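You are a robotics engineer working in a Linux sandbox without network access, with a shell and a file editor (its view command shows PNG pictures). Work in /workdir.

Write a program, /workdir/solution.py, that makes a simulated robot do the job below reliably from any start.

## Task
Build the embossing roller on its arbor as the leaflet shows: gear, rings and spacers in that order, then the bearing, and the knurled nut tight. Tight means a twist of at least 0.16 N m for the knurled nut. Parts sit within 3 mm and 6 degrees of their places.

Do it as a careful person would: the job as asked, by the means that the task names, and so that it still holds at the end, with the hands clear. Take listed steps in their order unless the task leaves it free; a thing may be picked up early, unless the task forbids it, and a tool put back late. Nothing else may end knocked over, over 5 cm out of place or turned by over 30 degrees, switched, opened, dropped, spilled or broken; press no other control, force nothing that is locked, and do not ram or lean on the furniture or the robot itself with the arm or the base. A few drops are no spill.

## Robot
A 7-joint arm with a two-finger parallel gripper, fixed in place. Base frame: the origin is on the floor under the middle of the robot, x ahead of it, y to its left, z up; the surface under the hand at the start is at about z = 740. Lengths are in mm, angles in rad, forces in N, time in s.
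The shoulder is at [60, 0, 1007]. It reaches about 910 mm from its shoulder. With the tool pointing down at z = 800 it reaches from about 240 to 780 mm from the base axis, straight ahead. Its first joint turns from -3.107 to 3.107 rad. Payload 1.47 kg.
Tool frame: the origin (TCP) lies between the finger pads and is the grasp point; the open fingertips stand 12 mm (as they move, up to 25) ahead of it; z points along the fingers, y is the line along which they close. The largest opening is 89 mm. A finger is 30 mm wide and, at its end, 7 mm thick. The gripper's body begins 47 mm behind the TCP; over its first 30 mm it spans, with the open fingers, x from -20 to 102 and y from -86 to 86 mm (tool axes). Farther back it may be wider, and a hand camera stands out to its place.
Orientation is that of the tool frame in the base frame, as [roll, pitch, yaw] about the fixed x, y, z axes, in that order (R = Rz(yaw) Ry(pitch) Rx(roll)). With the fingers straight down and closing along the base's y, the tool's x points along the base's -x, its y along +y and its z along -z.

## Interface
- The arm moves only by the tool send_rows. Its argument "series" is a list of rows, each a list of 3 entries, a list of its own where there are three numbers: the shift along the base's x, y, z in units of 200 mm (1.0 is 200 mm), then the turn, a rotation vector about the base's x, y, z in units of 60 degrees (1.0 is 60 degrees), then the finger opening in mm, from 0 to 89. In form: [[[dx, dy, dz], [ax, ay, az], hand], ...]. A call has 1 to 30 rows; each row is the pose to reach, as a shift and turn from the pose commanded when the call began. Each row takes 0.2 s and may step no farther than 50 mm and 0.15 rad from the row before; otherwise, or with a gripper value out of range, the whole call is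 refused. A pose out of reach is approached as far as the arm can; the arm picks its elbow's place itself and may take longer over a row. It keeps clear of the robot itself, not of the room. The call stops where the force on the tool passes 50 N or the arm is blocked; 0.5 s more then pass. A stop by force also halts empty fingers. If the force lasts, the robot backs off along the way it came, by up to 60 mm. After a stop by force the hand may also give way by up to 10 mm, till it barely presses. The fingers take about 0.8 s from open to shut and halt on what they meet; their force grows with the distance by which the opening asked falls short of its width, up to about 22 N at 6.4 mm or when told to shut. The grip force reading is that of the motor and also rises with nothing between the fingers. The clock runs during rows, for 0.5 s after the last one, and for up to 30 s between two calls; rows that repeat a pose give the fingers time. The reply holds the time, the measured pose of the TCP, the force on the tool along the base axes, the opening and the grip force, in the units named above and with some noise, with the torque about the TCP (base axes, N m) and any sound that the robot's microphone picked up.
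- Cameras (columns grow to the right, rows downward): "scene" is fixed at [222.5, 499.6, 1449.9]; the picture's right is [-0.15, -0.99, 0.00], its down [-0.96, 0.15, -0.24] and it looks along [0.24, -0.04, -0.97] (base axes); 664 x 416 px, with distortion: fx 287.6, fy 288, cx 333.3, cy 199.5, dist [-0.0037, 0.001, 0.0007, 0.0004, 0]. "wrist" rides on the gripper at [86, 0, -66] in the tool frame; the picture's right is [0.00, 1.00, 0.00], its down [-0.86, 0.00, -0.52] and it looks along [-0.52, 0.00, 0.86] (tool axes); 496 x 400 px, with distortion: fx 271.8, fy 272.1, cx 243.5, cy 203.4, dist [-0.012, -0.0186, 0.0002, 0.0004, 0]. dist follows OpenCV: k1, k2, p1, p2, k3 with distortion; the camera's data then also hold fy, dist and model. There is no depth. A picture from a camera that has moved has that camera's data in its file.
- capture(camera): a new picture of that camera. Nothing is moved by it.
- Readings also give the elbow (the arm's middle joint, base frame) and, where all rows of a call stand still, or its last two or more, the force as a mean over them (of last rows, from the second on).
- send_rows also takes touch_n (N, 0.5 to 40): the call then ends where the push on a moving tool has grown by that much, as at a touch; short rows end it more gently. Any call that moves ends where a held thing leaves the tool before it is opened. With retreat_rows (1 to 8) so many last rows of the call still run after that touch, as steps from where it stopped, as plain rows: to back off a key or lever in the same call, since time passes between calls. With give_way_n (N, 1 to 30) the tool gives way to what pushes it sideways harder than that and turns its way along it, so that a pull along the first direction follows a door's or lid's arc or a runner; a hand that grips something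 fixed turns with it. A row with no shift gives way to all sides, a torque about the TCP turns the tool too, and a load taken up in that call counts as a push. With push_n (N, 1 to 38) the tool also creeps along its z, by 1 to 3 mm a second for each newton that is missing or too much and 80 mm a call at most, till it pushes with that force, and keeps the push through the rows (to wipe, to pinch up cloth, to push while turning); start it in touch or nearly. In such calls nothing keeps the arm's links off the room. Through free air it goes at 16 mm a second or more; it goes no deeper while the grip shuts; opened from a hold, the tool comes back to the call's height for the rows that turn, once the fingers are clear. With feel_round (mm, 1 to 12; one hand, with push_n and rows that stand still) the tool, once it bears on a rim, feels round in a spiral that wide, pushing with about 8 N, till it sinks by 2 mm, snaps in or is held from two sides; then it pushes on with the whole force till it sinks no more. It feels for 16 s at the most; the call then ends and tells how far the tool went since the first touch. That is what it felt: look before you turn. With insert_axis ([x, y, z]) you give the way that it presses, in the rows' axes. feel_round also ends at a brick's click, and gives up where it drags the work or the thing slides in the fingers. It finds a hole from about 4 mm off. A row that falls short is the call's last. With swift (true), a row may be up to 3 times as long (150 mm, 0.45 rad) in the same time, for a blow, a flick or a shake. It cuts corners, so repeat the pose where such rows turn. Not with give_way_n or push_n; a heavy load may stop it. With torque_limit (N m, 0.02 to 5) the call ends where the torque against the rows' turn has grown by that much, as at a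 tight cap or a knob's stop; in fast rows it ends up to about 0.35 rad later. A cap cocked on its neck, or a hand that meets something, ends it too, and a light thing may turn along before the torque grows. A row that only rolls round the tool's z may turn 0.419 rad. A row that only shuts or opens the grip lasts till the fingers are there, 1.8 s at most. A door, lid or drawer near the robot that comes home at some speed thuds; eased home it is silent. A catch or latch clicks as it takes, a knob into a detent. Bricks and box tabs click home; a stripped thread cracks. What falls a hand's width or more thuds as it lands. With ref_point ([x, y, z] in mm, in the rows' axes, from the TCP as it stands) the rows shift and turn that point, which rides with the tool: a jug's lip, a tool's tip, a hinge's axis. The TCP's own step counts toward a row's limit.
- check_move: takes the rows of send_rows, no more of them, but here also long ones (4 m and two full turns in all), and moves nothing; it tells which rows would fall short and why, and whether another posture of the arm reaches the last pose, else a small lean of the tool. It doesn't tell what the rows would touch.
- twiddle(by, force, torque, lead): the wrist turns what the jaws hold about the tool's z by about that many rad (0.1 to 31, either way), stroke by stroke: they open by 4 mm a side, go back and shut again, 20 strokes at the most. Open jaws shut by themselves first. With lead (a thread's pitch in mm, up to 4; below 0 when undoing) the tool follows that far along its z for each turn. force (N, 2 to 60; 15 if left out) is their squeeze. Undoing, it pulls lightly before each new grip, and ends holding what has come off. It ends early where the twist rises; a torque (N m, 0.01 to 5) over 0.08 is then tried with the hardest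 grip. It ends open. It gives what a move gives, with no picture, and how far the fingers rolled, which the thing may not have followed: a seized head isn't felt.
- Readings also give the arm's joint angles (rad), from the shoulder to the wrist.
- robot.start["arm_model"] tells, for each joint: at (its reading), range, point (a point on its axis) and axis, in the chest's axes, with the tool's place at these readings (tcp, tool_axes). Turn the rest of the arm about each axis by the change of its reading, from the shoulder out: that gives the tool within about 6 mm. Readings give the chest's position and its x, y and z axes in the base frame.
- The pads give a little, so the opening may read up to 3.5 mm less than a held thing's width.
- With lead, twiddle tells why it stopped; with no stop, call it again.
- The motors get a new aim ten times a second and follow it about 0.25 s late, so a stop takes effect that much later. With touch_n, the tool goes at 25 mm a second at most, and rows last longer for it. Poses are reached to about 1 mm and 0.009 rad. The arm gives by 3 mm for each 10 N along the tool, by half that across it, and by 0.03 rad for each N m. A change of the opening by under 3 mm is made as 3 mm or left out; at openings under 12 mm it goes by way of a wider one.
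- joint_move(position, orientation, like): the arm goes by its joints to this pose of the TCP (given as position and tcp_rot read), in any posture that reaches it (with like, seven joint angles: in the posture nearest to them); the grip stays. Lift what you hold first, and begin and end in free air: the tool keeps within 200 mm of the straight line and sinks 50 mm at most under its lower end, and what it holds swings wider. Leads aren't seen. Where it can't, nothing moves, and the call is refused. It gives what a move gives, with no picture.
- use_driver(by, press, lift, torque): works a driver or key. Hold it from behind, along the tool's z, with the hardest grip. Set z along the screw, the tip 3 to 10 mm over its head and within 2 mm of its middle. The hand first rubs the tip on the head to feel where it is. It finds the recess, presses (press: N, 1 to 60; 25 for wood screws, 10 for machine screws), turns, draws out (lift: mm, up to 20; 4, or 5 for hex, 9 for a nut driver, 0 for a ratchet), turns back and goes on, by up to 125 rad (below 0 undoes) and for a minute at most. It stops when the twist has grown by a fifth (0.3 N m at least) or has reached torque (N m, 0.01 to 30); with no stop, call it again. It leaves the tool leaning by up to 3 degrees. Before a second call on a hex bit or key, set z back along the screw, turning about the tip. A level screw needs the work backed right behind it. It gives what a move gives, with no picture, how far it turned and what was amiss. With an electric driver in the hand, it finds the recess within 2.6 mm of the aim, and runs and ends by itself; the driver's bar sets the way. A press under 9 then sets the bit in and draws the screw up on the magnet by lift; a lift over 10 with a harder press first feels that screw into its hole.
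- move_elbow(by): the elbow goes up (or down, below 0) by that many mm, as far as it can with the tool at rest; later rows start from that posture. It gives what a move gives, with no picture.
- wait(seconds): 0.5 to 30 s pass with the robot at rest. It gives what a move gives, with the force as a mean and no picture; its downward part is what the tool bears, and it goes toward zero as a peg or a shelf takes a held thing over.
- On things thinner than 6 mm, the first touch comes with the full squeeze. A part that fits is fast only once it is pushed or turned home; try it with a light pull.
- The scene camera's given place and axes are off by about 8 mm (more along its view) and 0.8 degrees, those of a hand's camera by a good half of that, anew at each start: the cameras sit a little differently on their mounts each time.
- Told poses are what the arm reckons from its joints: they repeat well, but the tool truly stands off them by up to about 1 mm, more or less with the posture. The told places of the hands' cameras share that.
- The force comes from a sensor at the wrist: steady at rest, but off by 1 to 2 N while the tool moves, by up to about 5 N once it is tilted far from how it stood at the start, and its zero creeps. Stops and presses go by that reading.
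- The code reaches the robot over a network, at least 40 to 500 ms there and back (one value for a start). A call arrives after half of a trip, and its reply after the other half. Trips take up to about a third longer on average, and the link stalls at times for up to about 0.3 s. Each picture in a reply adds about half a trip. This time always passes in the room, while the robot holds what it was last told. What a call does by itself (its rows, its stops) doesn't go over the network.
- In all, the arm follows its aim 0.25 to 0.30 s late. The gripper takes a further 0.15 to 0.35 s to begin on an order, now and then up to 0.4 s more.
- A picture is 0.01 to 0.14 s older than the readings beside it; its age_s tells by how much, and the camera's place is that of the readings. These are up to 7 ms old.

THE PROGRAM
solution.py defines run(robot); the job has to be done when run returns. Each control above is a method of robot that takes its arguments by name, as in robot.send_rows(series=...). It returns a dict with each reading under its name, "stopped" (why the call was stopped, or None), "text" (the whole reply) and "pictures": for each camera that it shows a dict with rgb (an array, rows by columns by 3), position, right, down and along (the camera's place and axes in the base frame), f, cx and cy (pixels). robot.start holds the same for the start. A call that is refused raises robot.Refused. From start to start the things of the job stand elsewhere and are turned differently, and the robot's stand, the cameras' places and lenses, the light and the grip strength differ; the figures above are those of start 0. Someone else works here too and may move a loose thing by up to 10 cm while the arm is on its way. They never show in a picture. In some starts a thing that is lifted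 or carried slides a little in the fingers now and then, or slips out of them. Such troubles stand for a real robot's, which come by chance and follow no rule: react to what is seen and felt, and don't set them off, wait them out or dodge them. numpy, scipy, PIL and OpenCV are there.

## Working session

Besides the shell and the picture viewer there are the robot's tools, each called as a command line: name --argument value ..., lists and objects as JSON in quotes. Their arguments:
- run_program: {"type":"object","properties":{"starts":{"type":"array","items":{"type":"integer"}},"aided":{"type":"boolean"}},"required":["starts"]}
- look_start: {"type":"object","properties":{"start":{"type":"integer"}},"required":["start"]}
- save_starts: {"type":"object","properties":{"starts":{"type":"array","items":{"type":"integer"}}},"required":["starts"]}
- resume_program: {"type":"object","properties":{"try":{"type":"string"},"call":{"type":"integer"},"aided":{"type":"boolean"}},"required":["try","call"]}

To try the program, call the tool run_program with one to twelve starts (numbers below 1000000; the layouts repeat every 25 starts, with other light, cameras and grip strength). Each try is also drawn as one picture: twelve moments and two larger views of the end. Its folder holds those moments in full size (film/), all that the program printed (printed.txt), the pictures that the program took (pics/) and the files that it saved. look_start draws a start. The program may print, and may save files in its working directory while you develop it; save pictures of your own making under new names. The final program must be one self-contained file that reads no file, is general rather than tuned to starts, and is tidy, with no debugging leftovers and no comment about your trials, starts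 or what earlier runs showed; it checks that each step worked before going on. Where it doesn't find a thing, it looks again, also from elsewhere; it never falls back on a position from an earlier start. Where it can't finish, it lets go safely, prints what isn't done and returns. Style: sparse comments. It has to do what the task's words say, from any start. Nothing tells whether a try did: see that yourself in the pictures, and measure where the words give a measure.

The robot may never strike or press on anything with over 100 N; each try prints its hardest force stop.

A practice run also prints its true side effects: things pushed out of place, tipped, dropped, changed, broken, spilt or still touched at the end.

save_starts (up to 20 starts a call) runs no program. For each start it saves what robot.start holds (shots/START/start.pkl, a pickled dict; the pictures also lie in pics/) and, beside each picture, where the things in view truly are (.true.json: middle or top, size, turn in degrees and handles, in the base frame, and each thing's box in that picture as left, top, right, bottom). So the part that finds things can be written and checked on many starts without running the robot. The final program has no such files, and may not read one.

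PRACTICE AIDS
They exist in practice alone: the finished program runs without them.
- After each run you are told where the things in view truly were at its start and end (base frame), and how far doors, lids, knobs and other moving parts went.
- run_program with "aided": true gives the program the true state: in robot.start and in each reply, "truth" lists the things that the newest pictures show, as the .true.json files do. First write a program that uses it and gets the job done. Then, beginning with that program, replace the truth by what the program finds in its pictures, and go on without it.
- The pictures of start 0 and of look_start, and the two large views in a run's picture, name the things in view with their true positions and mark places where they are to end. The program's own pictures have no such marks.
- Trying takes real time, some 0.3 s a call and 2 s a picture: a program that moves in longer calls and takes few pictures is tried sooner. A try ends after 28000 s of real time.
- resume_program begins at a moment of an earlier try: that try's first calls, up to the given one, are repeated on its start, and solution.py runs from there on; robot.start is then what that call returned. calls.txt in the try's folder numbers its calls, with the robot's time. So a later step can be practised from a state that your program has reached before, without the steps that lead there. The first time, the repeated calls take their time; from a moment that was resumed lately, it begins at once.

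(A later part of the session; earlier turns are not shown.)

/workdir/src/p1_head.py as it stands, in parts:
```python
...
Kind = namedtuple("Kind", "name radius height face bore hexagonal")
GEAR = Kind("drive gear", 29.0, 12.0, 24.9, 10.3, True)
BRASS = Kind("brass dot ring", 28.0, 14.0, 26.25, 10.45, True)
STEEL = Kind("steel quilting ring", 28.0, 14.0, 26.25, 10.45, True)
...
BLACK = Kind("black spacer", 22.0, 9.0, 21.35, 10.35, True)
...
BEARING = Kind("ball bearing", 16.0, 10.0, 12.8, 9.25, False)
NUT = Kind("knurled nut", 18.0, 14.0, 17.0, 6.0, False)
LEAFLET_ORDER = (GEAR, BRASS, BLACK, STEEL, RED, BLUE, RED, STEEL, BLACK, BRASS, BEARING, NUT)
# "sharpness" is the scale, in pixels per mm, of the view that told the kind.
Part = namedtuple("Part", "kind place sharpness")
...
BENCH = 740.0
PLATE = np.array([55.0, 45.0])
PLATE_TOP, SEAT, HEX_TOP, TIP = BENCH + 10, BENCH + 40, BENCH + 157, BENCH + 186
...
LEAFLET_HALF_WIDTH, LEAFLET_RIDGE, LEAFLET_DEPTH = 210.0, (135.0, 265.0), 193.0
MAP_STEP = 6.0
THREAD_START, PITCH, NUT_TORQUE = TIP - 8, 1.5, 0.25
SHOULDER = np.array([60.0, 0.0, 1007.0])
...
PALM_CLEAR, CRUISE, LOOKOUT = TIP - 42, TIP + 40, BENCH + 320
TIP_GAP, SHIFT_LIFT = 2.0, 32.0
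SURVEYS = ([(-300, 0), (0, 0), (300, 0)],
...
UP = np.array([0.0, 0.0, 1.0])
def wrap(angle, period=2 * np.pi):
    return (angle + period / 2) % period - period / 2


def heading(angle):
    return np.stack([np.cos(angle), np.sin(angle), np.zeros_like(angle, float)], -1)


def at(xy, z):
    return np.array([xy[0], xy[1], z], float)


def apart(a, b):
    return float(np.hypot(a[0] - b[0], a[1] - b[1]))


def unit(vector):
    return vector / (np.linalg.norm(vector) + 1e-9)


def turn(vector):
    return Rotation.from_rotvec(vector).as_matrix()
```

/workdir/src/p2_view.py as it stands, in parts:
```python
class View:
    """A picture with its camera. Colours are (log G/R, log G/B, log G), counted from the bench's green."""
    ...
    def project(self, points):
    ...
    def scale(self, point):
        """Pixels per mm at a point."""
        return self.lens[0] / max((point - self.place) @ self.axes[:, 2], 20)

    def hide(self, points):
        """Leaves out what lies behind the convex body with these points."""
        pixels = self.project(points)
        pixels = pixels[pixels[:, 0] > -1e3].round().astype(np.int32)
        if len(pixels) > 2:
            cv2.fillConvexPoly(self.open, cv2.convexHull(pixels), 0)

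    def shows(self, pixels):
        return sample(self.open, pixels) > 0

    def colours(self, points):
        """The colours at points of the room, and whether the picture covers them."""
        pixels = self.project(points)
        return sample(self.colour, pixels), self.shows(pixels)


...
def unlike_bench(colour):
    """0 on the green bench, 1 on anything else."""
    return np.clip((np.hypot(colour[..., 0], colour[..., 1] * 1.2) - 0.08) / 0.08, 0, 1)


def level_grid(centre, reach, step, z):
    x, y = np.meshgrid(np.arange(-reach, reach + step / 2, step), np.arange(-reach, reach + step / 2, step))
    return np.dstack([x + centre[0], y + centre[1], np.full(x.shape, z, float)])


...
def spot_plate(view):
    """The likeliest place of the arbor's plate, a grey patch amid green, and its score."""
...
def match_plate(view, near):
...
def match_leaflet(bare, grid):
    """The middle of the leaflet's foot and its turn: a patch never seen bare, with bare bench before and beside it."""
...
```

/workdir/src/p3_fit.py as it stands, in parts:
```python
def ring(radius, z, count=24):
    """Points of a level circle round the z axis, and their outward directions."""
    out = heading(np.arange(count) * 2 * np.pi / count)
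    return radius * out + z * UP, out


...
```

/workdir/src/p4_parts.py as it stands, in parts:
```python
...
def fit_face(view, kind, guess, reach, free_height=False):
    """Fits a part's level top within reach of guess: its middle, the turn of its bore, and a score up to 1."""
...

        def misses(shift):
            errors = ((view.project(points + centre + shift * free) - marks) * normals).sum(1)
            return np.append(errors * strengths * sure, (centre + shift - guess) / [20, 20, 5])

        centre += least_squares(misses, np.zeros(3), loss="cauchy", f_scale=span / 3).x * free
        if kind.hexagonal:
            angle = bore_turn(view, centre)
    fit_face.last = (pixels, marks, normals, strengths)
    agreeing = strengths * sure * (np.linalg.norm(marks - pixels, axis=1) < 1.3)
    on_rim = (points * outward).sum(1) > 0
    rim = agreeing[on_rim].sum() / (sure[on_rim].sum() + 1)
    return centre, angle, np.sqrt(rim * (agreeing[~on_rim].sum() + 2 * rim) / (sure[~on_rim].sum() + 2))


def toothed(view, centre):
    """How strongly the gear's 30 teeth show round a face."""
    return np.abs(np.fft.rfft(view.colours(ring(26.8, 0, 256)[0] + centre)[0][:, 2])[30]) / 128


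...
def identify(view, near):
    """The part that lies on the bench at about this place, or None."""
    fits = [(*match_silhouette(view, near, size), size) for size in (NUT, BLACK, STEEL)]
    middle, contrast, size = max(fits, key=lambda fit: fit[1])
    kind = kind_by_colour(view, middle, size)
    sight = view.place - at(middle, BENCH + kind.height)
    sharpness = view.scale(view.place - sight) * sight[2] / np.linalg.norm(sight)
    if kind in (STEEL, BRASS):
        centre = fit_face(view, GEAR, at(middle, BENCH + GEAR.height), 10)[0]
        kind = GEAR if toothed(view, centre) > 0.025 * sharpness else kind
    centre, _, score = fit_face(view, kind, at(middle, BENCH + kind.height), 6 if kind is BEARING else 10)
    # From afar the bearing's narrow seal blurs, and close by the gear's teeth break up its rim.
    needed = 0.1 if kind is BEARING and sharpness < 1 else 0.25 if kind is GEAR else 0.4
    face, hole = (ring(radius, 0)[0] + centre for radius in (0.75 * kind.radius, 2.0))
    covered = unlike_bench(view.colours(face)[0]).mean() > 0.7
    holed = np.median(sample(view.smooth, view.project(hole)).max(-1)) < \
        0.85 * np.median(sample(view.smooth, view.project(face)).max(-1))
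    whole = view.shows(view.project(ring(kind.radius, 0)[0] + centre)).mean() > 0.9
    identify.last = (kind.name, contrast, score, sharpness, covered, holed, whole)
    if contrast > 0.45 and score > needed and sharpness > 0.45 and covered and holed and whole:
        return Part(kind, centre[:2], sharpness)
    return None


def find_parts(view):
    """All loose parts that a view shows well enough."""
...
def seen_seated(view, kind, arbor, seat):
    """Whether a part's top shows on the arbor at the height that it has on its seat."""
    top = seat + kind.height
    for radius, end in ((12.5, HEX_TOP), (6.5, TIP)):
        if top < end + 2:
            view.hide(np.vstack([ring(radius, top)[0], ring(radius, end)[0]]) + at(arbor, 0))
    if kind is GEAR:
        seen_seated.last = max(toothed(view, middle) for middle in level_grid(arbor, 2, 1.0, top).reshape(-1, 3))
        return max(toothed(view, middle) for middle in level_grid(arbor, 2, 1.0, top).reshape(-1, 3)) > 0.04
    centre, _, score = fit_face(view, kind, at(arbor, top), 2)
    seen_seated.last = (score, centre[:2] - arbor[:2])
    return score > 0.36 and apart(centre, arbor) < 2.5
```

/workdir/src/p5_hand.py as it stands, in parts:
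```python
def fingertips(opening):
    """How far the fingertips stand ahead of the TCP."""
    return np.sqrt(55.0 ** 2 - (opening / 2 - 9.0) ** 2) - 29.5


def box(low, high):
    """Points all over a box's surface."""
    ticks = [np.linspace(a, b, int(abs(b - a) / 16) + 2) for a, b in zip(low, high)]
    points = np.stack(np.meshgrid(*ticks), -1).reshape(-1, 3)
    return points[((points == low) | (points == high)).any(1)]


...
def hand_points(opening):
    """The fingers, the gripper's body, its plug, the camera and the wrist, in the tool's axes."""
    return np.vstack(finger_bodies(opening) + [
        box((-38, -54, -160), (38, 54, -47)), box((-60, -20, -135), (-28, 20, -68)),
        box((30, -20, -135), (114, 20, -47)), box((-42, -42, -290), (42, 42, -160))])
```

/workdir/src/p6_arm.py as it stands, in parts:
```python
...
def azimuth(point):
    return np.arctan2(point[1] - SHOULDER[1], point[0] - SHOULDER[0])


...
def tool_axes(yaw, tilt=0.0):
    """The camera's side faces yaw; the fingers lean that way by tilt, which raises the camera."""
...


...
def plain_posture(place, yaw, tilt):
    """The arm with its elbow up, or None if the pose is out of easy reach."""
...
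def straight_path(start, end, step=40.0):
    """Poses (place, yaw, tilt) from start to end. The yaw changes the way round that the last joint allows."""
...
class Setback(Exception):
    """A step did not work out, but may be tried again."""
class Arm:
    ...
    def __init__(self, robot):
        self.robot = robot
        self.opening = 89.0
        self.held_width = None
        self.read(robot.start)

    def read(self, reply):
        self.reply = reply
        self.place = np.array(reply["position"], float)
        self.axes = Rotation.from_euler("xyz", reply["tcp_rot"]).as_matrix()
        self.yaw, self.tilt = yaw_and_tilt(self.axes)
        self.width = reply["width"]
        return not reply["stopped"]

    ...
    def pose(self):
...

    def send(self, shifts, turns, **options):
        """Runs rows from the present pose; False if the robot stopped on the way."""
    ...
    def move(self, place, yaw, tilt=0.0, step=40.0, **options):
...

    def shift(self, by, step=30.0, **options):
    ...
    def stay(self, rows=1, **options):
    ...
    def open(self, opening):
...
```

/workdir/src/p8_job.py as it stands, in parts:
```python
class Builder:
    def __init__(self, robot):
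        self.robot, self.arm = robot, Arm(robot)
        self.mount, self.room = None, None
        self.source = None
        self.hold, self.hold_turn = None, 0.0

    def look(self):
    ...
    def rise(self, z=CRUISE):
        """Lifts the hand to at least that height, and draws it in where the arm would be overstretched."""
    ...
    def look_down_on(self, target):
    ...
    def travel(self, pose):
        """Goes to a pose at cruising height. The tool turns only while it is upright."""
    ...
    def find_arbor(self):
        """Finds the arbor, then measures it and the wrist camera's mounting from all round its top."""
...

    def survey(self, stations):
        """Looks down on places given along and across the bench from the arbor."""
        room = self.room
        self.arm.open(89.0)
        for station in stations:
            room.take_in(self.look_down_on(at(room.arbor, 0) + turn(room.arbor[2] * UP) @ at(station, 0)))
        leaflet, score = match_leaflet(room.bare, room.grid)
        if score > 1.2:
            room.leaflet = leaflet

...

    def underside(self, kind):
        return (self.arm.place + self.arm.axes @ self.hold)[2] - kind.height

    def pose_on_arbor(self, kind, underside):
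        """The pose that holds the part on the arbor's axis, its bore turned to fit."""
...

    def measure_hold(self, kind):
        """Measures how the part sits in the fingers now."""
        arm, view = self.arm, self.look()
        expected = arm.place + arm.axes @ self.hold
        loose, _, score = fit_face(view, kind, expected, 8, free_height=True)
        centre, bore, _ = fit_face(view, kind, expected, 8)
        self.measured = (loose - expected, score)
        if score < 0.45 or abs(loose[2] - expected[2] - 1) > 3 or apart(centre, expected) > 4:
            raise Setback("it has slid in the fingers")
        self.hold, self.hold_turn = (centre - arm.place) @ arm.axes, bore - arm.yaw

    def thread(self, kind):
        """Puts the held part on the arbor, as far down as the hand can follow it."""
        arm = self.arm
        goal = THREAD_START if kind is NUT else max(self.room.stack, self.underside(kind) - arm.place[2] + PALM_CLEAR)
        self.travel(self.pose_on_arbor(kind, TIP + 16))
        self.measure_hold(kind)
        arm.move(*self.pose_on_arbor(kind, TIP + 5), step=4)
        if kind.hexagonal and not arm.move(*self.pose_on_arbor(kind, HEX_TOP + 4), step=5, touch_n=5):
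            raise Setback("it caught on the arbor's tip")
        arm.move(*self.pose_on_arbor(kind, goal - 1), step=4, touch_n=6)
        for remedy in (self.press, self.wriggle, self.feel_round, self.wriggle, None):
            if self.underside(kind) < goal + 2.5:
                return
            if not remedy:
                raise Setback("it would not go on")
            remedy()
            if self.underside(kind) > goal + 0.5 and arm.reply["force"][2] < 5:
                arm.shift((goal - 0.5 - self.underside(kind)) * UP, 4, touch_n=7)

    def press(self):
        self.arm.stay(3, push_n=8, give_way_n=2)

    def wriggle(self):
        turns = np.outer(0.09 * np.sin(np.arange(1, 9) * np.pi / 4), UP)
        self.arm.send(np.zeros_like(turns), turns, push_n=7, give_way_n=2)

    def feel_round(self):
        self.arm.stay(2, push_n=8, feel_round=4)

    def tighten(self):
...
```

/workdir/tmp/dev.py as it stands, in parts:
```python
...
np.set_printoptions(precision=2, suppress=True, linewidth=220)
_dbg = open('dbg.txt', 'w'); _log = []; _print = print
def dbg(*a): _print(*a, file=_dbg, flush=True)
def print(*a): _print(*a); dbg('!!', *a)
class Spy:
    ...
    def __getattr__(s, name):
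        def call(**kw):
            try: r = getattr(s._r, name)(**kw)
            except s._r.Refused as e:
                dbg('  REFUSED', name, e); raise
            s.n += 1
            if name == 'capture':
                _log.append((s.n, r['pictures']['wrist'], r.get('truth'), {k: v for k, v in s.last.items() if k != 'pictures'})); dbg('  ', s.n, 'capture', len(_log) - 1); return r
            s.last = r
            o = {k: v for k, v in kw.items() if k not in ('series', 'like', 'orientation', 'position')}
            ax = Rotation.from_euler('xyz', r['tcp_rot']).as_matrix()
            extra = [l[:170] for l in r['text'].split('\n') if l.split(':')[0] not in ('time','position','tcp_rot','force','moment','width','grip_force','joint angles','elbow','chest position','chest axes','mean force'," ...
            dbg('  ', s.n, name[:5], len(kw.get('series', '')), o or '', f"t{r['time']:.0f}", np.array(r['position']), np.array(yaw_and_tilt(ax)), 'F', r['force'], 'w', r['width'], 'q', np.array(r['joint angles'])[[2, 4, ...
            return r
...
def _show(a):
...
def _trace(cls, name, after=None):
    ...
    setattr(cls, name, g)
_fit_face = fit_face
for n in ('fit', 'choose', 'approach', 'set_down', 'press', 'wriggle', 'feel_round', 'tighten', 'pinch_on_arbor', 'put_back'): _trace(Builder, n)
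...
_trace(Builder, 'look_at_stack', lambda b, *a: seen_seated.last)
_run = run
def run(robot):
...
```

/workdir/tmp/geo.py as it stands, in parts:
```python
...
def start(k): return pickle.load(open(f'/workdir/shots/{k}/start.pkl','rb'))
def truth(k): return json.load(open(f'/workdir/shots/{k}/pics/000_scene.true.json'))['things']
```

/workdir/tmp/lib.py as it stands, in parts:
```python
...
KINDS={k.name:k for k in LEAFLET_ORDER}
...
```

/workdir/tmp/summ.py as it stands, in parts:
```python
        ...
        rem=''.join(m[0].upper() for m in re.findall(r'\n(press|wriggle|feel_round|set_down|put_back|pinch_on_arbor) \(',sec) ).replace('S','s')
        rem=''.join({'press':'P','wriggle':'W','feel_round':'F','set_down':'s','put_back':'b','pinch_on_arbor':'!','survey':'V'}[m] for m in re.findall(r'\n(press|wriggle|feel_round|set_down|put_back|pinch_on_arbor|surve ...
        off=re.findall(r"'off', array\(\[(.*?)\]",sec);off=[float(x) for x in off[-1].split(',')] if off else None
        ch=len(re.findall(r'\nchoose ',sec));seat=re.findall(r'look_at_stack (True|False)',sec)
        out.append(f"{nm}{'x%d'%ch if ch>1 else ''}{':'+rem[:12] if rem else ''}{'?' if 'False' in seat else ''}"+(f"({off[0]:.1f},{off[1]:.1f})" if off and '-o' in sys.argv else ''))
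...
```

```bash
cd /workdir; mkdir -p tmp/v1 && cp src/*.py tmp/v1/ && python - <<'E'
p='src/p1_head.py';s=open(p).read()
s=s.replace('''# "sharpness" is''','''LOOKALIKES = ({GEAR, STEEL, BRASS}, {BLACK, BEARING, NUT})
FINGERTIP = Kind("fingertip", 0.0, 0.0, 0.0, 0.0, False)
# "sharpness" is''')
a=s.index("TIP_GAP, SHIFT_LIFT");b=s.index("GREY =")
s=s[:a]+'''TIP_GAP, SHIFT_LIFT, DRAG = 2.0, 32.0, 70.0
TILTS = (0.2, -0.2, 0.35, -0.35, 0.5, -0.5, 0.65, 0.8, 0.95)
# Places to look down on, along and across the bench: from the arbor, and from where a part fell.
SURVEY = [(-300, 0), (0, 0), (300, 0)] + [(along, across) for along in (-160, 160, 480, -480) for across in (-170, 170)]
ROUND_ABOUT = [(0, 0), (-130, -100), (130, -100), (130, 100), (-130, 100)]

'''+s[b:]
open(p,'w').write(s)

p='src/p2_view.py';s=open(p).read()
a=s.index("    def hide(self, points):");b=s.index("    def shows(")
s=s[:a]+'''    def blank(self, image, points):
        pixels = self.project(points)
        pixels = pixels[pixels[:, 0] > -1e3].round().astype(np.int32)
        if len(pixels) > 2:
            cv2.fillConvexPoly(image, cv2.convexHull(pixels), (0, 0, 0))

    def hide(self, points):
        """Leaves out what lies behind the convex body with these points."""
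        self.blank(self.open, points)

'''+s[b:]
open(p,'w').write(s)

p='src/p4_parts.py';s=open(p).read()
s=s.replace("[0] + centre)).mean() > 0.9\n    identify","[0] + centre)).mean() > 0.8\n    identify")
s=s.replace("    fit_face.last = (pixels, marks, normals, strengths)\n","")
s=s.replace("    identify.last = (kind.name, contrast, score, sharpness, covered, holed, whole)\n","")
s=s.replace("        seen_seated.last = max(toothed(view, middle) for middle in level_grid(arbor, 2, 1.0, top).reshape(-1, 3))\n","")
s=s.replace("    seen_seated.last = (score, centre[:2] - arbor[:2])\n","")
open(p,'w').write(s)

p='src/p6_arm.py';s=open(p).read()
s=s.replace("        self.held_width = None\n        self.read(robot.start)","        self.held_width, self.lost_at = None, None\n        self.read(robot.start)")
s=s.replace('return not reply["stopped"]','return not reply["stopped"] and "leant on" not in reply["text"]')
s=s.replace("            self.held_width = None\n            raise","            self.held_width, self.lost_at = None, self.place\n            raise")
open(p,'w').write(s)
E
cat > src/p7_room.py <<'E'
# Poses are (place, yaw, tilt): where the part is gripped, where it is looked at closely, and above it all.
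Grasp = namedtuple("Grasp", "grip near hover room")


def grip_pose(kind, place, yaw, tilt, floor=BENCH):
    """The pose in which the shut pads end just over the floor and, if they lean, still cover most of the rim."""
    slack = min(15.0, 2 / (np.tan(abs(tilt)) + 1e-6))
    pad_end = np.array([-np.sign(tilt) * (15 - slack), 0, fingertips(2 * kind.radius)])
    return at(place, floor + TIP_GAP + slack * np.sin(abs(tilt))) - tool_axes(yaw, tilt) @ pad_end, yaw, tilt


def open_width(kind):
    return 2 * kind.radius + 13


class Room:
    """What is known of the bench: the arbor with its stack, the leaflet, the loose parts and the bare places."""

    def __init__(self, arbor):
        self.arbor, self.stack = arbor, SEAT
        self.leaflet = None
        self.parts = []
        self.tried = []
        self.grid = level_grid(arbor, 900, MAP_STEP, BENCH)
        self.bare = np.zeros(self.grid.shape[:2], bool)

    def places(self, origin, offsets):
        return [at(origin, 0) + turn(self.arbor[2] * UP) @ at(offset, 0) for offset in offsets]

    def coverage(self, view):
        """The cells of the map that a view shows, and those that it shows to be bare."""
        colour, seen = view.colours(self.grid)
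        seen &= np.linalg.norm(self.grid - view.place, axis=-1) < 900
        return seen, seen & (unlike_bench(colour) < 0.3)

    def take_in(self, view):
        for radius, top in ((13, TIP), (31, min(self.stack, HEX_TOP))):
            view.hide(np.vstack([ring(radius, z)[0] for z in np.linspace(BENCH, top, 4)]) + at(self.arbor, 0))
        # The plate counts as bench, so that a part that touches it still stands out.
        view.blank(view.colour, box((*-PLATE, BENCH), (*PLATE, PLATE_TOP)) @ turn(self.arbor[2] * UP).T + at(self.arbor, 0))
        self.bare |= self.coverage(view)[1]

        def gone(part):
            colour, seen = view.colours(ring(0.7 * part.kind.radius, 0)[0] + at(part.place, BENCH + part.kind.height))
            return (seen & (unlike_bench(colour) < 0.3)).mean() > 0.55 and view.scale(at(part.place, BENCH)) > 0.5

        self.parts = [part for part in self.parts if not gone(part)]
        for part in find_parts(view):
            known = self.part_at(part.place, 28)
            if not known or part.sharpness > 0.85 * known.sharpness or apart(part.place, known.place) > 14:
                self.forget(known)
                self.parts.append(part)

    def strays(self, views, kind):
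        """Patches that cover the bench in all these views, though no known thing lies there."""
        seen, bare = np.any([self.coverage(view) for view in views], 0)
        free = self.gap(self.grid.reshape(-1, 3) + UP).reshape(seen.shape) > 4
        labels, count = ndimage.label(ndimage.binary_opening(seen & ~bare & free, np.ones((2, 2))))
        patches = [labels == label for label in range(1, count + 1)]
        return [Part(kind, self.grid[patch].mean(0)[:2], 0) for patch in patches
                if 200 < patch.sum() * MAP_STEP ** 2 < 6000
                and (bare | ~free)[ndimage.binary_dilation(patch, iterations=3) & ~patch].mean() > 0.8]

    def part_at(self, place, reach):
        near = [part for part in self.parts if apart(part.place, place) < reach]
        return min(near, key=lambda part: apart(part.place, place), default=None)

    def forget(self, part):
        self.parts = [other for other in self.parts if other is not part]

    def gap(self, points, ignored=None):
        """About how far each point is from the nearest thing on the bench."""
        height = points[:, 2]
        columns = [(self.arbor, 11, TIP), (self.arbor, 30, self.stack)]
        columns += [(part.place, part.kind.radius, BENCH + 14) for part in self.parts if part is not ignored]
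        gaps = [np.maximum(np.hypot(*(points[:, :2] - place[:2]).T) - radius, height - top)
                for place, radius, top in columns]
        over_plate = np.abs((points - at(self.arbor, 0)) @ turn(self.arbor[2] * UP)[:, :2]) - PLATE
        gaps.append(np.maximum(over_plate.max(1), height - PLATE_TOP - 6))
        if self.leaflet is not None:
            along, depth, up = ((points - at(self.leaflet, BENCH)) @ turn(self.leaflet[2] * UP)).T
            (run, rise), rear = LEAFLET_RIDGE, LEAFLET_DEPTH - LEAFLET_RIDGE[0]
            gaps.append(np.max([np.abs(along) - LEAFLET_HALF_WIDTH, (up * run - depth * rise) / np.hypot(run, rise),
                                (up * rear + (depth - LEAFLET_DEPTH) * rise) / np.hypot(rear, rise), up - rise], 0) - 8)
        return np.min(gaps, 0)

    def clearance(self, poses, opening, ignored=None):
        """The least room that hand and forearm have in these poses; far below zero if one is out of reach."""
        postures = [plain_posture(*pose) for pose in poses]
        if not all(postures):
            return -np.inf
        hand = np.vstack([hand_points(opening) @ tool_axes(yaw, tilt).T + place for place, yaw, tilt in poses])
        forearm = np.array([posture.wrist - back * posture.forearm + side * posture.hinge for posture in postures
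                            for back in range(0, 201, 40) for side in (-45, 0, 45)])
        from_column = np.hypot(*(hand - SHOULDER)[:, :2].T).min() - 95
        return min(self.gap(hand, ignored).min(), self.gap(forearm, ignored).min() - 50, from_column)

    def grasp(self, part, yaw, tilt):
        grip = grip_pose(part.kind, part.place, yaw, tilt, BENCH + 18 * (part.kind is FINGERTIP))
        near = (grip[0] + 38 * UP, yaw, tilt)
        above = at(grip[0], CRUISE) - heading(yaw) * np.tan(tilt / 2) * (CRUISE - near[0][2])
        for pull in (0, 25, 50, 75, 100):
            hover = (above - pull * heading(azimuth(above)), yaw, tilt)
            if plain_posture(hover[0] + 20 * heading(azimuth(above)), yaw, tilt):
                break
        poses = [grip, near] + straight_path(near, hover, 60)
        return Grasp(grip, near, hover, self.clearance(poses, open_width(part.kind), part))

    def best_grasp(self, part, tilts):
        """The grasp with the best mix of room round the hand and an easy pose, unlike those tried there before."""
        far = apart(part.place, SHOULDER) > 700
        options = sorted((2 * abs(swing) + 6 * abs(tilt) + 8 * abs(tilt * np.sin(swing)), swing, tilt)
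                         for tilt in tilts for swing in np.arange(-26, 27) / 10
                         if not tilt or (abs(swing) < 0.75 and tilt > 0) or (tilt < 0.4 and not far))
        best, best_worth = None, -np.inf
        for cost, swing, tilt in options:
            if 20 - cost < best_worth:
                break
            grasp = self.grasp(part, azimuth(part.place) + swing, tilt)
            cost += 4 * sum(apart(place, grasp.grip[0]) < 15 and abs(wrap(yaw - grasp.grip[1])) + abs(lean - tilt) < 0.25
                            for place, yaw, lean in self.tried)
            worth = min(grasp.room, 20, 3 * grasp.room - 16) - cost
            if worth > best_worth and grasp.room > 2:
                best, best_worth = grasp, worth
        return best

    def plan(self, part):
        """An upright grasp if there is room for one, else a leaning one, or None."""
        upright = self.best_grasp(part, [0])
        if upright and upright.room > 6:
            return upright
        return max(filter(None, [upright, self.best_grasp(part, TILTS)]), key=lambda grasp: grasp.room, default=None)

    def choice(self, parts):
        """Of these parts one that can be gripped, with its grasp; the nearer the arbor, the sooner."""
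        def rank(part):
            return apart(part.place, self.arbor) + 60 * sum(apart(pose[0], part.place) < 20 for pose in self.tried)

        plans = ((part, self.plan(part)) for part in sorted(parts, key=rank))
        return next((plan for plan in plans if plan[1]), None)

    def open_spots(self, margin):
        bare = ndimage.binary_closing(self.bare, iterations=1)
        return self.grid[ndimage.distance_transform_edt(bare) * MAP_STEP > margin]

    def landing(self, part, pose):
        """Where to set down a part that is gripped in this pose, so that upright fingers can take it again."""
        spots = self.open_spots(part.kind.radius + 25)[::5]
        spots = spots[(np.abs(np.hypot(*(spots - SHOULDER)[:, :2].T) - 490) < 180)
                      & (np.hypot(*(spots[:, :2] - self.arbor[:2]).T) > 135)
                      & (self.gap(spots + 5 * UP, part) > part.kind.radius + 25)]
        best, best_room = None, 2.0
        for spot in sorted(spots, key=lambda spot: apart(spot, part.place))[:200]:
            moved = Part(part.kind, spot[:2], 0.5)
            end = self.grasp(moved, pose[1] + azimuth(spot) - azimuth(part.place), pose[2])
            way = straight_path(*((place + SHIFT_LIFT * UP, yaw, tilt) for place, yaw, tilt in (pose, end.grip)), 20)
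            room = min(end.room, self.clearance(way, open_width(part.kind), part) if pose[2] else np.inf)
            if room > best_room and self.grasp(moved, azimuth(spot), 0).room > 12:
                best, best_room = end, room
            if best_room > 10:
                break
        return best

    def drag_plan(self, part):
        """Where shut fingers can press on a part, and the shift that takes it into the open, or None."""
        spots, options = self.open_spots(part.kind.radius), []
        for way in DRAG * heading(np.arange(16) * np.pi / 8):
            track = at(part.place, BENCH + 5) + np.outer([0.3, 0.6, 1], way)
            if np.linalg.norm(spots - track[-1], axis=1).min(initial=np.inf) < 20:
                options.append((np.minimum(self.gap(track), part.kind.radius + 20).sum(), tuple(way)))
        outward = unit(part.place - self.arbor[:2])
        for share_of_radius in (0, 0.35, 0.7):
            press = self.plan(Part(FINGERTIP, part.place + share_of_radius * part.kind.radius * outward, 0))
            for _, way in sorted(options, reverse=True)[:6] if press else []:
                place, yaw, tilt = press.grip
                if self.clearance(straight_path(press.grip, (place + way, yaw, tilt), 20), 0) > 2:
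                    return press, np.array(way)
        return None


E
python - <<'E'
p='/workdir/src/p8_job.py';s=open(p).read()
s=s.replace("        self.source = None\n","        self.origin = None\n")
a=s.index("    def survey(self, stations):");b=s.index("    def underside(")
s=s[:a]+'''    def scan(self, places, enough):
        """Looks down on one place after another until enough() holds, and gives the views."""
        views = []
        for place in places:
            if enough():
                break
            if self.arm.width < 80:
                self.rise()
                self.arm.open(89.0)
            views.append(self.look_down_on(place))
            self.room.take_in(views[-1])
        return views

    def survey(self):
        """Maps the parts and the leaflet."""
        room = self.room
        places = room.places(room.arbor, SURVEY)
        self.scan(places[:3], lambda: False)
        self.scan(places[3:], lambda: len(room.parts) >= len(LEAFLET_ORDER))
        leaflet, score = match_leaflet(room.bare, room.grid)
        room.leaflet = leaflet if score > 1.2 else None

    def drag(self, parts, near):
        """Presses the shut fingers on one of these parts, which can't be gripped, and pulls it into the open."""
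        arm, room = self.arm, self.room
        for part in sorted(parts, key=lambda part: apart(part.place, near)):
            room.forget(part)
            plan = room.drag_plan(part)
            if not plan:
                continue
            press, way = plan
            room.tried.append(press.grip)
            arm.opening = 0.0
            self.travel(press.hover)
            if arm.move(*press.near, step=15, touch_n=4):
                arm.move(press.grip[0] - 16 * UP, *press.grip[1:], step=5, touch_n=4)
            arm.shift(way, 5, push_n=8)
            self.rise()
            return at(part.place, 0) + way
        return None

    def recover(self, kind, near):
        """Looks for a part that fell, and pulls it clear unless it lies flat and free."""
        room, known = self.room, list(self.room.parts)

        def found():
            return [part for part in room.parts if all(apart(part.place, old.place) > 15 for old in known)]

        for _ in range(3):
            views = self.scan(room.places(near, ROUND_ABOUT), lambda: room.choice(found()))
            near = None if room.choice(found()) else self.drag(found() or room.strays(views, kind), near)
            if near is None:
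                return

    def choose(self, kind):
        """A part of that kind, or else one that looks like it and has only been seen from afar, with its grasp."""
        room = self.room

        def matching():
            return [part for part in room.parts if part.kind is kind]

        views = self.scan(room.places(room.arbor, SURVEY), lambda: room.choice(matching()))
        choice = room.choice(matching()) or room.choice(
            [part for part in room.parts
             if part.sharpness < 1.1 and any({kind, part.kind} <= group for group in LOOKALIKES)])
        if choice:
            return choice
        self.drag(matching() or room.strays(views, kind), room.arbor)
        raise Setback("it was not found lying free within reach")

    def approach(self, part, grasp):
        """Comes down over a part, and gives the close view of it, or None if it is not where it was."""
        arm, room = self.arm, self.room
        room.tried.append(grasp.grip)
        arm.opening = open_width(part.kind)
        self.travel(grasp.hover)
        room.take_in(self.look())
        again = room.part_at(part.place, 12)
        if not again or room.grasp(again, *grasp.grip[1:]).room < min(grasp.room - 4, 8):
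            return None
        grasp = room.grasp(again, *grasp.grip[1:])
        if not arm.move(*grasp.near, **({"step": 30} if grasp.room > 9 else {"step": 10, "touch_n": 6})):
            raise Setback("the arm met something on its way down")
        view = self.look()
        room.forget(again)
        room.take_in(view)
        return view if room.part_at(again.place, 8) else None

    def close_on(self, kind, centre, pose):
        """Goes down round a part whose top has its middle at centre, and grips it."""
        arm = self.arm
        if arm.move(pose[0] + (kind.height + 4) * UP, *pose[1:], step=10, touch_n=5):
            arm.move(*pose, step=5, touch_n=5)
        if arm.place[2] > pose[0][2] + 3:
            raise Setback("a finger came down on something")
        arm.grip()
        if abs(arm.width - 2 * kind.radius + 0.5) > 2.5:
            arm.open(open_width(kind))
            raise Setback("the fingers did not close on it")
        self.hold = (centre - arm.place) @ arm.axes * [1, 0, 1]

    def fetch(self, kind):
        """Takes a part from the bench with upright fingers; one that they can't get at is first moved."""
        arm, room = self.arm, self.room
        for _ in range(8):
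            part, grasp = self.choose(kind)
            view = self.approach(part, grasp)
            part = view and room.part_at(part.place, 20)
            if not part or part.kind is not kind:
                if arm.place[2] < CRUISE - 10:
                    arm.move(*grasp.hover)
                    room.take_in(self.look())
                continue
            centre, bore, _ = fit_face(view, kind, at(part.place, BENCH + kind.height), 3)
            grasp = room.grasp(part, *grasp.grip[1:])
            landing = grasp.grip[2] and room.landing(part, grasp.grip)
            if grasp.grip[2] and not landing:
                raise Setback("there is no room to move it to")
            self.close_on(kind, centre, grasp.grip)
            self.origin, self.hold_turn = (part, grasp), bore - arm.yaw
            room.forget(part)
            arm.shift(SHIFT_LIFT * UP, 12)
            if not landing:
                arm.move(*grasp.hover)
                return
            self.set_down(kind, landing)
        raise Setback("it could not be picked up")

    def set_down(self, kind, landing):
        """Lowers the held part onto the bench and lets go."""
        arm = self.arm
        place, yaw, tilt = landing.grip
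        arm.move(place + SHIFT_LIFT * UP, yaw, tilt, step=25)
        arm.move(place - 4 * UP, yaw, tilt, step=5, touch_n=4)
        self.room.parts.append(Part(kind, (arm.place + arm.axes @ self.hold)[:2], 0.5))
        arm.open(open_width(kind) + 6)
        arm.move(*landing.near, step=20)
        arm.move(*landing.hover)

'''+s[b:]
a=s.index("    def measure_hold(")
s=s[:a]+'''    def measure_hold(self, kind):
        """Measures how the part sits in the fingers now."""
        arm, view = self.arm, self.look()
        expected = arm.place + arm.axes @ self.hold
        loose, _, score = fit_face(view, kind, expected, 8, free_height=True)
        centre, bore, _ = fit_face(view, kind, expected, 8)
        if score < 0.4 or abs(loose[2] - expected[2]) > 2.5 or apart(centre, expected) > 4:
            raise Setback("it has slid in the fingers")
        self.hold, self.hold_turn = (centre - arm.place) @ arm.axes, bore - arm.yaw

    def thread(self, kind):
        """Puts the held part on the arbor, as far down as the hand can follow it."""
        arm = self.arm
        goal = THREAD_START if kind is NUT else max(self.room.stack, self.underside(kind) - arm.place[2] + PALM_CLEAR)
        self.travel(self.pose_on_arbor(kind, TIP + 16))
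        self.measure_hold(kind)
        arm.move(*self.pose_on_arbor(kind, TIP + 5), step=4)
        if kind.hexagonal and not arm.move(*self.pose_on_arbor(kind, HEX_TOP + 4), step=5, touch_n=5):
            raise Setback("it caught on the arbor's tip")
        arm.move(*self.pose_on_arbor(kind, goal - 1), step=4, touch_n=6)
        for remedy in (self.wriggle, self.feel_round, self.wriggle, None):
            if self.underside(kind) < goal + 2.5:
                return
            if not remedy:
                raise Setback("it would not go on")
            remedy()
            if self.underside(kind) > goal + 0.5 and arm.reply["force"][2] < 5:
                arm.shift((goal - 0.5 - self.underside(kind)) * UP, 4, touch_n=7)

    def wriggle(self):
        turns = np.outer(0.09 * np.sin(np.arange(-1, 9).clip(0) * np.pi / 4), UP)
        self.arm.send(np.zeros_like(turns), turns, push_n=7, give_way_n=2)

    def feel_round(self):
        self.arm.stay(2, push_n=8, feel_round=4)

    def tighten(self):
        """Runs the nut down its thread; True once it has stood the full twist twice in a row."""
        arm, stops = self.arm, 0
        arm.held_width = None
        for _ in range(8):
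            arm.read(self.robot.twiddle(by=31 if stops == 0 else 1, force=15, torque=NUT_TORQUE, lead=PITCH))
            stops = stops + 1 if "torque" in (arm.reply["stopped"] or "") else 0
            if stops == 2:
                break
        arm.open(open_width(NUT) + 6)
        return stops == 2

    def on_its_seat(self, kind):
        """Looks at the stack, from up to three sides."""
        arm, arbor = self.arm, self.room.arbor
        first = arm.yaw if apart(arm.place, arbor) < 15 else azimuth(arbor)
        for yaw in (first, azimuth(arbor) + 1.1, azimuth(arbor) - 1.1):
            self.travel((at(arbor, CRUISE), yaw, 0.0))
            if seen_seated(self.look(), kind, arbor, self.room.stack):
                return True
        return False

    def pinch_on_arbor(self, kind):
        """Feels for a part that has caught on the arbor's shoulder or thread, and keeps hold of it."""
        arm, arbor = self.arm, self.room.arbor
        floor = max(self.room.stack + 2, THREAD_START - 4 if kind is NUT else HEX_TOP - 6)
        arm.opening = min(open_width(kind) + 10, 89.0)
        self.travel((at(arbor, CRUISE), azimuth(arbor), 0.0))
        arm.move(*grip_pose(kind, arbor, arm.yaw, 0.0, floor), step=5, touch_n=5)
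        arm.grip()
        self.hold = np.array([0, 0, fingertips(2 * kind.radius) - kind.height - 3])
        if arm.width > 2 * kind.radius - 5:
            return True
        arm.open(open_width(kind))
        self.rise()
        return False

    def settle(self, kind):
        """Lets go of a part on the arbor, or tightens the nut; True if it is then seen on its seat."""
        if kind is NUT:
            return any((self.arm.held_width or self.pinch_on_arbor(kind)) and self.tighten() and self.on_its_seat(kind)
                       for _ in range(2))
        self.arm.open(open_width(kind))
        if self.on_its_seat(kind):
            return True
        if self.pinch_on_arbor(kind):
            raise Setback("it stayed on the arbor's shoulder")
        return False

    def put_back(self, kind):
        """Gets the hand empty and up; what it holds goes back onto the bench."""
        arm = self.arm
        try:
            if arm.held_width:
                part, grasp = self.origin
                landing = grasp if grasp.room > 12 else self.room.landing(part, grasp.grip) or grasp
                self.travel(landing.hover)
                self.set_down(kind, landing)
        except (Setback, self.robot.Refused) as setback:
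            print(f"{kind.name}: {setback}")
        arm.open(max(open_width(kind), arm.opening))
        self.rise()

    def fit(self, kind):
        """Gets the next part onto its seat. One that has fallen is sought on the arbor or the bench."""
        arm, arbor = self.arm, self.room.arbor
        for _ in range(12):
            lost_at, arm.lost_at = arm.lost_at, None
            try:
                if lost_at is None:
                    self.fetch(kind)
                    self.thread(kind)
                if (lost_at is None or apart(lost_at, arbor) < 45) and self.settle(kind):
                    self.room.stack += kind.height
                    return
                self.recover(kind, arbor if lost_at is None else lost_at)
            except (Setback, self.robot.Refused) as setback:
                print(f"{kind.name}: {setback}")
                self.put_back(kind)
        raise Setback("a part did not get onto its seat")


def run(robot):
    builder = Builder(robot)
    left = list(LEAFLET_ORDER)
    try:
        builder.find_arbor()
        builder.survey()
        while left:
            builder.fit(left[0])
            left.pop(0)
        print("The roller is built and its nut is tight.")
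    except (Setback, robot.Refused) as setback:
        print(f"Stopped, as {setback}. Not fitted: {', '.join(kind.name for kind in left)}.")
    builder.rise(LOOKOUT)
'''
open(p,'w').write(s)
E
cat > tmp/t8.py <<'E'
exec(open('tmp/lib.py').read())
import time
print(truth(0)[-1] if isinstance(truth(0),list) else type(truth(0)))
E
python tmp/t8.py; cat tmp/t7.py | head -30; cat tmp/geo.py | head -40
```

```text
{'name': 'knurled nut', 'centre': [206.0, 563.0, 747.0], 'size': [36.0, 36.0, 14.0], 'yaw': 39.0, 'tilt': 0, 'foot_top_z': [740.0, 754.0], 'box': [302, 273, 318, 289]}
exec(open('tmp/lib.py').read())
import time
ims=[]
for k,L in logs():
    grid=level_grid(mo[k][0],1000,MAP_STEP,BENCH);bare=np.zeros(grid.shape[:2],bool)
    for n,pic,T,rep in L:
        if n[0] in 'sa':
            v=masked(pic,rep,k);c,seen=v.colours(grid);bare|=seen&(unlike_bench(c)<.3)&(np.linalg.norm(grid-v.place,axis=-1)<900)
    t0=time.time();x,sc=match_leaflet(bare,grid)
    t=[t for l in L for t in l[2] if t['name']=='leaflet']
    c=at(x,0)+96.5*heading(x[2]+np.pi/2)
    print(k,x,round(sc,2),round(time.time()-t0,1),*(((t[0]['centre']-c)@turn(x[2]*UP))[:2],np.degrees(wrap(np.radians(t[0]['yaw'])-x[2],np.pi/2))) if t else '')
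    im=np.dstack([bare*90,bare*170,bare*110]).astype(np.uint8)
    pts=(np.array([[-210,0,0],[210,0,0],[210,193,0],[-210,193,0]])@turn(x[2]*UP).T+at(x,0)-grid[0,0])[:,:2]/MAP_STEP
    cv2.polylines(im,[pts.round().astype(np.int32)],True,(255,255,0));cv2.circle(im,tuple(int(q) for q in ((SHOULDER-grid[0,0])/MAP_STEP)[:2]),6,(255,0,0),-1);ims.append(im[::-1])
cv2.imwrite('tmp/a.png',mont(ims,5)[...,::-1])
import pickle,cv2,numpy as np,json
from mont import mont
def proj(p,X):
    X=np.asarray(X,float);d=X-np.asarray(p['position'])
    z=d@np.asarray(p['along']);x=d@np.asarray(p['right'])/z;y=d@np.asarray(p['down'])/z
    k1,k2,p1,p2,k3=p['dist'];r2=x*x+y*y;g=1+k1*r2+k2*r2*r2+k3*r2**3
    u=p['f']*(x*g+2*p1*x*y+p2*(r2+2*x*x))+p['cx'];v=p['fy']*(y*g+p1*(r2+2*y*y)+2*p2*x*y)+p['cy']
    bad=(z<=0)|(r2>3.5)
    return np.stack([np.where(bad,-1e4,u),np.where(bad,-1e4,v)],-1)
def ray(p,uv):
    K=np.array([[p['f'],0,p['cx']],[0,p['fy'],p['cy']],[0,0,1.]])
    n=cv2.undistortPoints(np.array(uv,float).reshape(-1,1,2),K,np.array(p['dist'],float)).reshape(-1,2)
    return n[:,:1]*np.array(p['right'])+n[:,1:]*np.array(p['down'])+np.array(p['along'])
def hit(p,uv,z):
    d=ray(p,uv);o=np.array(p['position']);return o+d*((z-o[2])/d[:,2])[:,None]
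def rect(p,x0,x1,y0,y1,z,s):
    xs=np.arange(x0,x1,s);ys=np.arange(y1,y0,-s)
    X,Y=np.meshgrid(xs,ys);uv=proj(p,np.stack([X,Y,np.full_like(X,z,dtype=float)],-1)).astype(np.float32)
    return cv2.remap(p['rgb'],uv[...,0],uv[...,1],cv2.INTER_CUBIC)
def start(k): return pickle.load(open(f'/workdir/shots/{k}/start.pkl','rb'))
def truth(k): return json.load(open(f'/workdir/shots/{k}/pics/000_scene.true.json'))['things']
```

```bash
cd /workdir; python - <<'E'
p='/workdir/src/p8_job.py';s=open(p).read()
s=s.replace('''        self.arm.open(open_width(kind))
        if self.on_its_seat(kind):
            return True
        if self.pinch_on_arbor(kind):
            raise Setback("it stayed on the arbor's shoulder")
        return False
''','''        threaded = bool(self.arm.held_width)
        self.arm.open(open_width(kind))
        if self.on_its_seat(kind):
            return True
        if self.pinch_on_arbor(kind):
            raise Setback("it stayed on the arbor's shoulder")
        return threaded
''').replace("True if it is then seen on its seat.","True if it is then on its seat.")
open(p,'w').write(s)
E
cat > tmp/t8.py <<'E'
exec(open('tmp/lib.py').read())
import time
def build(k):
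    s=start(k);T={}
    for cam in ('scene','wrist'):
        for t in json.load(open(f'/workdir/shots/{k}/pics/000_{cam}.true.json'))['things']: T[tuple(t['centre'])]=t
    T=list(T.values())
    v=View(s['pictures']['scene']);ar,_=match_plate(v,spot_plate(v)[0]);ar[:2]=(ar[:2]/10).round()*10
    ar[2]=round(ar[2]/(np.pi/2))*np.pi/2
    r=Room(ar);r.parts=[Part(KINDS[t['name']],np.array(t['centre'][:2]),1) for t in T if t['name'] in KINDS]
    back=turn(ar[2]*UP)[:,1];back=back*np.sign(back@(at(ar,0)-at(SHOULDER,0)))
    for t in T:
        if t['name']=='leaflet':
            a=np.radians(t['yaw']);a=[a+i*np.pi/2 for i in range(4)];a=max(a,key=lambda a:heading(a+np.pi/2)@back)
            r.leaflet=np.r_[(np.array(t['centre'])-96.5*heading(a+np.pi/2))[:2],a]
    d=r.grid-at(ar,BENCH);r.bare=(d@back>-240)&(d@back<460)&(np.abs(d@np.cross(UP,back))<560)&(r.gap(r.grid.reshape(-1,3)+UP).reshape(r.bare.shape)>3)
    return r
if __name__=='__main__':
  for k in map(int,sys.argv[1:]):
    r=build(k);out=[];t0=time.time()
    for kind in LEAFLET_ORDER:
        m=[p for p in r.parts if p.kind is kind]
        if m:
            c=r.choice(m)
            if not c: out.append(f'NONE {kind.name} {m[0].place}');r.forget(m[0])
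            else:
                p,g=c;r.forget(p)
                if g.grip[2] or g.room<12:
                    l=g.grip[2] and r.landing(p,g.grip)
                    out.append(f"{kind.name[:3]} d{apart(p.place,SHOULDER):.0f} t{g.grip[2]} s{wrap(g.grip[1]-azimuth(g.grip[0])):.1f} r{g.room:.0f}"+('' if not g.grip[2] else f" L{apart(l.grip[0],p.place):.0f}" if l else ' NOLANDING'))
        r.stack+=kind.height
    print(k,'' if r.leaflet is not None else 'noleaf',' | '.join(out),f'{time.time()-t0:.0f}s',flush=True)
E
(python tmp/t8.py $(seq 0 2 24) > tmp/o1 2>&1 &  python tmp/t8.py $(seq 1 2 23) > tmp/o2 2>&1; wait); cat tmp/o1 tmp/o2
```

```text
0 noleaf  0s
2 noleaf blu d805 t0.5 s-0.1 r21 L166 0s
4 noleaf blu d832 t0.65 s0.0 r65 L186 0s
6 noleaf blu d551 t0 s-0.3 r10 | bal d731 t0.2 s0.0 r64 L69 0s
8 noleaf red d829 t0.65 s0.0 r56 L194 | ste d780 t0.35 s-0.5 r13 L181 | bra d740 t0.2 s0.0 r28 L83 1s
10 noleaf bra d792 t0.5 s0.0 r63 L175 0s
12 noleaf blu d714 t0.2 s0.0 r27 L278 | bra d776 t0.35 s0.0 r102 L464 | bal d844 t0.95 s-0.1 r31 L229 1s
14 noleaf ste d725 t0.2 s0.0 r137 L105 0s
16 noleaf blu d837 t0.65 s0.0 r29 L188 | ste d727 t0.2 s0.0 r125 L83 0s
18 noleaf bla d592 t0 s-0.4 r11 0s
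20 noleaf ste d690 t0 s0.4 r11 | blu d734 t0.2 s0.0 r72 L81 1s
22 noleaf blu d718 t0.2 s0.0 r37 L81 | bal d734 t0.2 s0.0 r63 L68 0s
24 noleaf blu d765 t0.35 s-0.1 r21 L142 | bla d842 t0.65 s0.0 r70 L194 0s
1 noleaf red d724 t0.2 s0.0 r24 L119 | blu d810 t0.5 s-0.2 r24 L172 0s
3 noleaf blu d746 t0.2 s0.0 r34 L82 | red d730 t0.2 s0.0 r48 L71 0s
5 noleaf bla d747 t0.2 s0.0 r57 L78 1s
7 noleaf dri d493 t0 s-0.8 r9 | blu d781 t0.5 s-0.7 r20 L249 1s
9 noleaf  0s
11 noleaf blu d723 t0.2 s0.0 r63 L85 0s
13 noleaf red d414 t-0.2 s2.3 r18 L71 | blu d768 t0.35 s0.0 r89 L98 2s
15 noleaf bra d772 t0.35 s-0.5 r20 L180 0s
17 noleaf bra d851 t0.95 s-0.4 r20 L223 | ste d664 t0 s-0.7 r7 | bla d824 t0.65 s0.0 r98 L175 1s
19 noleaf bra d848 t0.95 s-0.1 r43 L347 | bal d831 t0.65 s0.0 r103 L168 | knu d740 t0.2 s0.0 r20 L186 1s
21 noleaf blu d828 t0.65 s0.0 r42 L199 0s
23 noleaf blu d866 t0.95 s0.0 r4 L249 | red d758 t0.2 s0.0 r30 L97 | ste d824 t0.65 s0.0 r113 L163 | bla d797 t0.5 s-0.5 r23 L173 | bal d499 t0 s0.1 r8 1s
```

```bash
cd /workdir; python - <<'E'
s=open('tmp/dev.py').read()
a=s.index("_fit_face = fit_face");b=s.index("_run = run")
s=s[:a]+'''for n in ('fit', 'choose', 'approach', 'set_down', 'wriggle', 'feel_round', 'tighten', 'pinch_on_arbor', 'put_back', 'recover', 'drag', 'on_its_seat'): _trace(Builder, n)
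for n in ('strays', 'drag_plan'): _trace(Room, n)
_trace(Builder, 'find_arbor', lambda b: (b.room.arbor, b.mount[:3], b.mount[3:] * 1e3))
_trace(Builder, 'survey', lambda b, *a: (b.room.leaflet, len(b.room.parts), _show(b.room.parts)))
_trace(Builder, 'close_on', lambda b, *a: (b.hold, b.arm.width))
_fit_face = fit_face
_fits = []
def fit_face(view, kind, guess, reach, free_height=False):
    r = _fit_face(view, kind, guess, reach, free_height)
    if free_height or reach == 2: dbg('  loose' if free_height else '  seat', r[0] - guess, round(r[2], 2))
    return r
_trace(Builder, 'measure_hold', lambda b, k: (b.hold, round(np.degrees(wrap(b.hold_turn, np.pi / 3)), 1)))
def _th(b, kind):
    F = np.array(b.arm.reply['force']); off = at(b.arm.place + b.arm.axes @ b.hold - at(b.room.arbor, 0) + F * 0.15, 0) @ b.arm.axes
    return 'under', round(b.underside(kind), 1), 'off', off[:2]
_trace(Builder, 'thread', _th)
'''+s[b:]
s=s.replace("dbg('  ', s.n, 'capture', len(_log) - 1); return r","""dbg('  ', s.n, 'capture', len(_log) - 1)
                for t in r.get('truth') or []:
                    if t['name'] != 'leaflet' and (t['tilt'] > 3 or 748 < t['centre'][2] < 783 or t['centre'][2] < 740) and str(t['centre']) not in _odd: _odd.add(str(t['centre'])); dbg('  ODD', t['name'], t['centre'], 'tilt', t['tilt'])
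                return r""").replace("_log = [];","_log = []; _odd = set();")
open('tmp/dev.py','w').write(s)
t=open('tmp/summ.py').read()
t=t.replace("'survey':'V'}","'recover':'R','drag':'D'}").replace("pinch_on_arbor|survey)","pinch_on_arbor|recover|drag)").replace("look_at_stack (True","on_its_seat (True")
open('tmp/summ.py','w').write(t)
E
cat > tmp/drop.py <<'E'
_thread = Builder.thread
_dropped = set()
def _drop(b, kind):
    arm, room = b.arm, b.room
    if room.stack in _dropped: return _thread(b, kind)
    _dropped.add(room.stack)
    rng = np.random.default_rng(int(abs(b.robot.start['joint angles'][0] * 1e4) + room.stack))
    way = at(unit(arm.place[:2] - room.arbor[:2]), 0)
    others = [p for p in room.parts if 130 < apart(p.place, room.arbor) and 300 < apart(p.place, SHOULDER) < 640]
    if others and rng.random() < 0.3:
        p = others[rng.integers(len(others))]; d = rng.uniform(5, 45)
        target = at(p.place, CRUISE) + d * heading(rng.uniform(0, 7)); dbg('DROP on', p.kind.name, p.place, round(d))
    else:
        d = rng.uniform(8, 85); target = at(room.arbor, CRUISE) + d * way; dbg('DROP at', round(d))
    b.travel((target, azimuth(target), 0.0))
    arm.open(open_width(kind)); arm.lost_at = arm.place
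    raise Setback('test drop')
Builder.thread = _drop
E
cat src/p*.py tmp/dev.py tmp/drop.py > solution.py; python -c "import solution" ; rm -f dbg.txt
```

```text
(no output)
```

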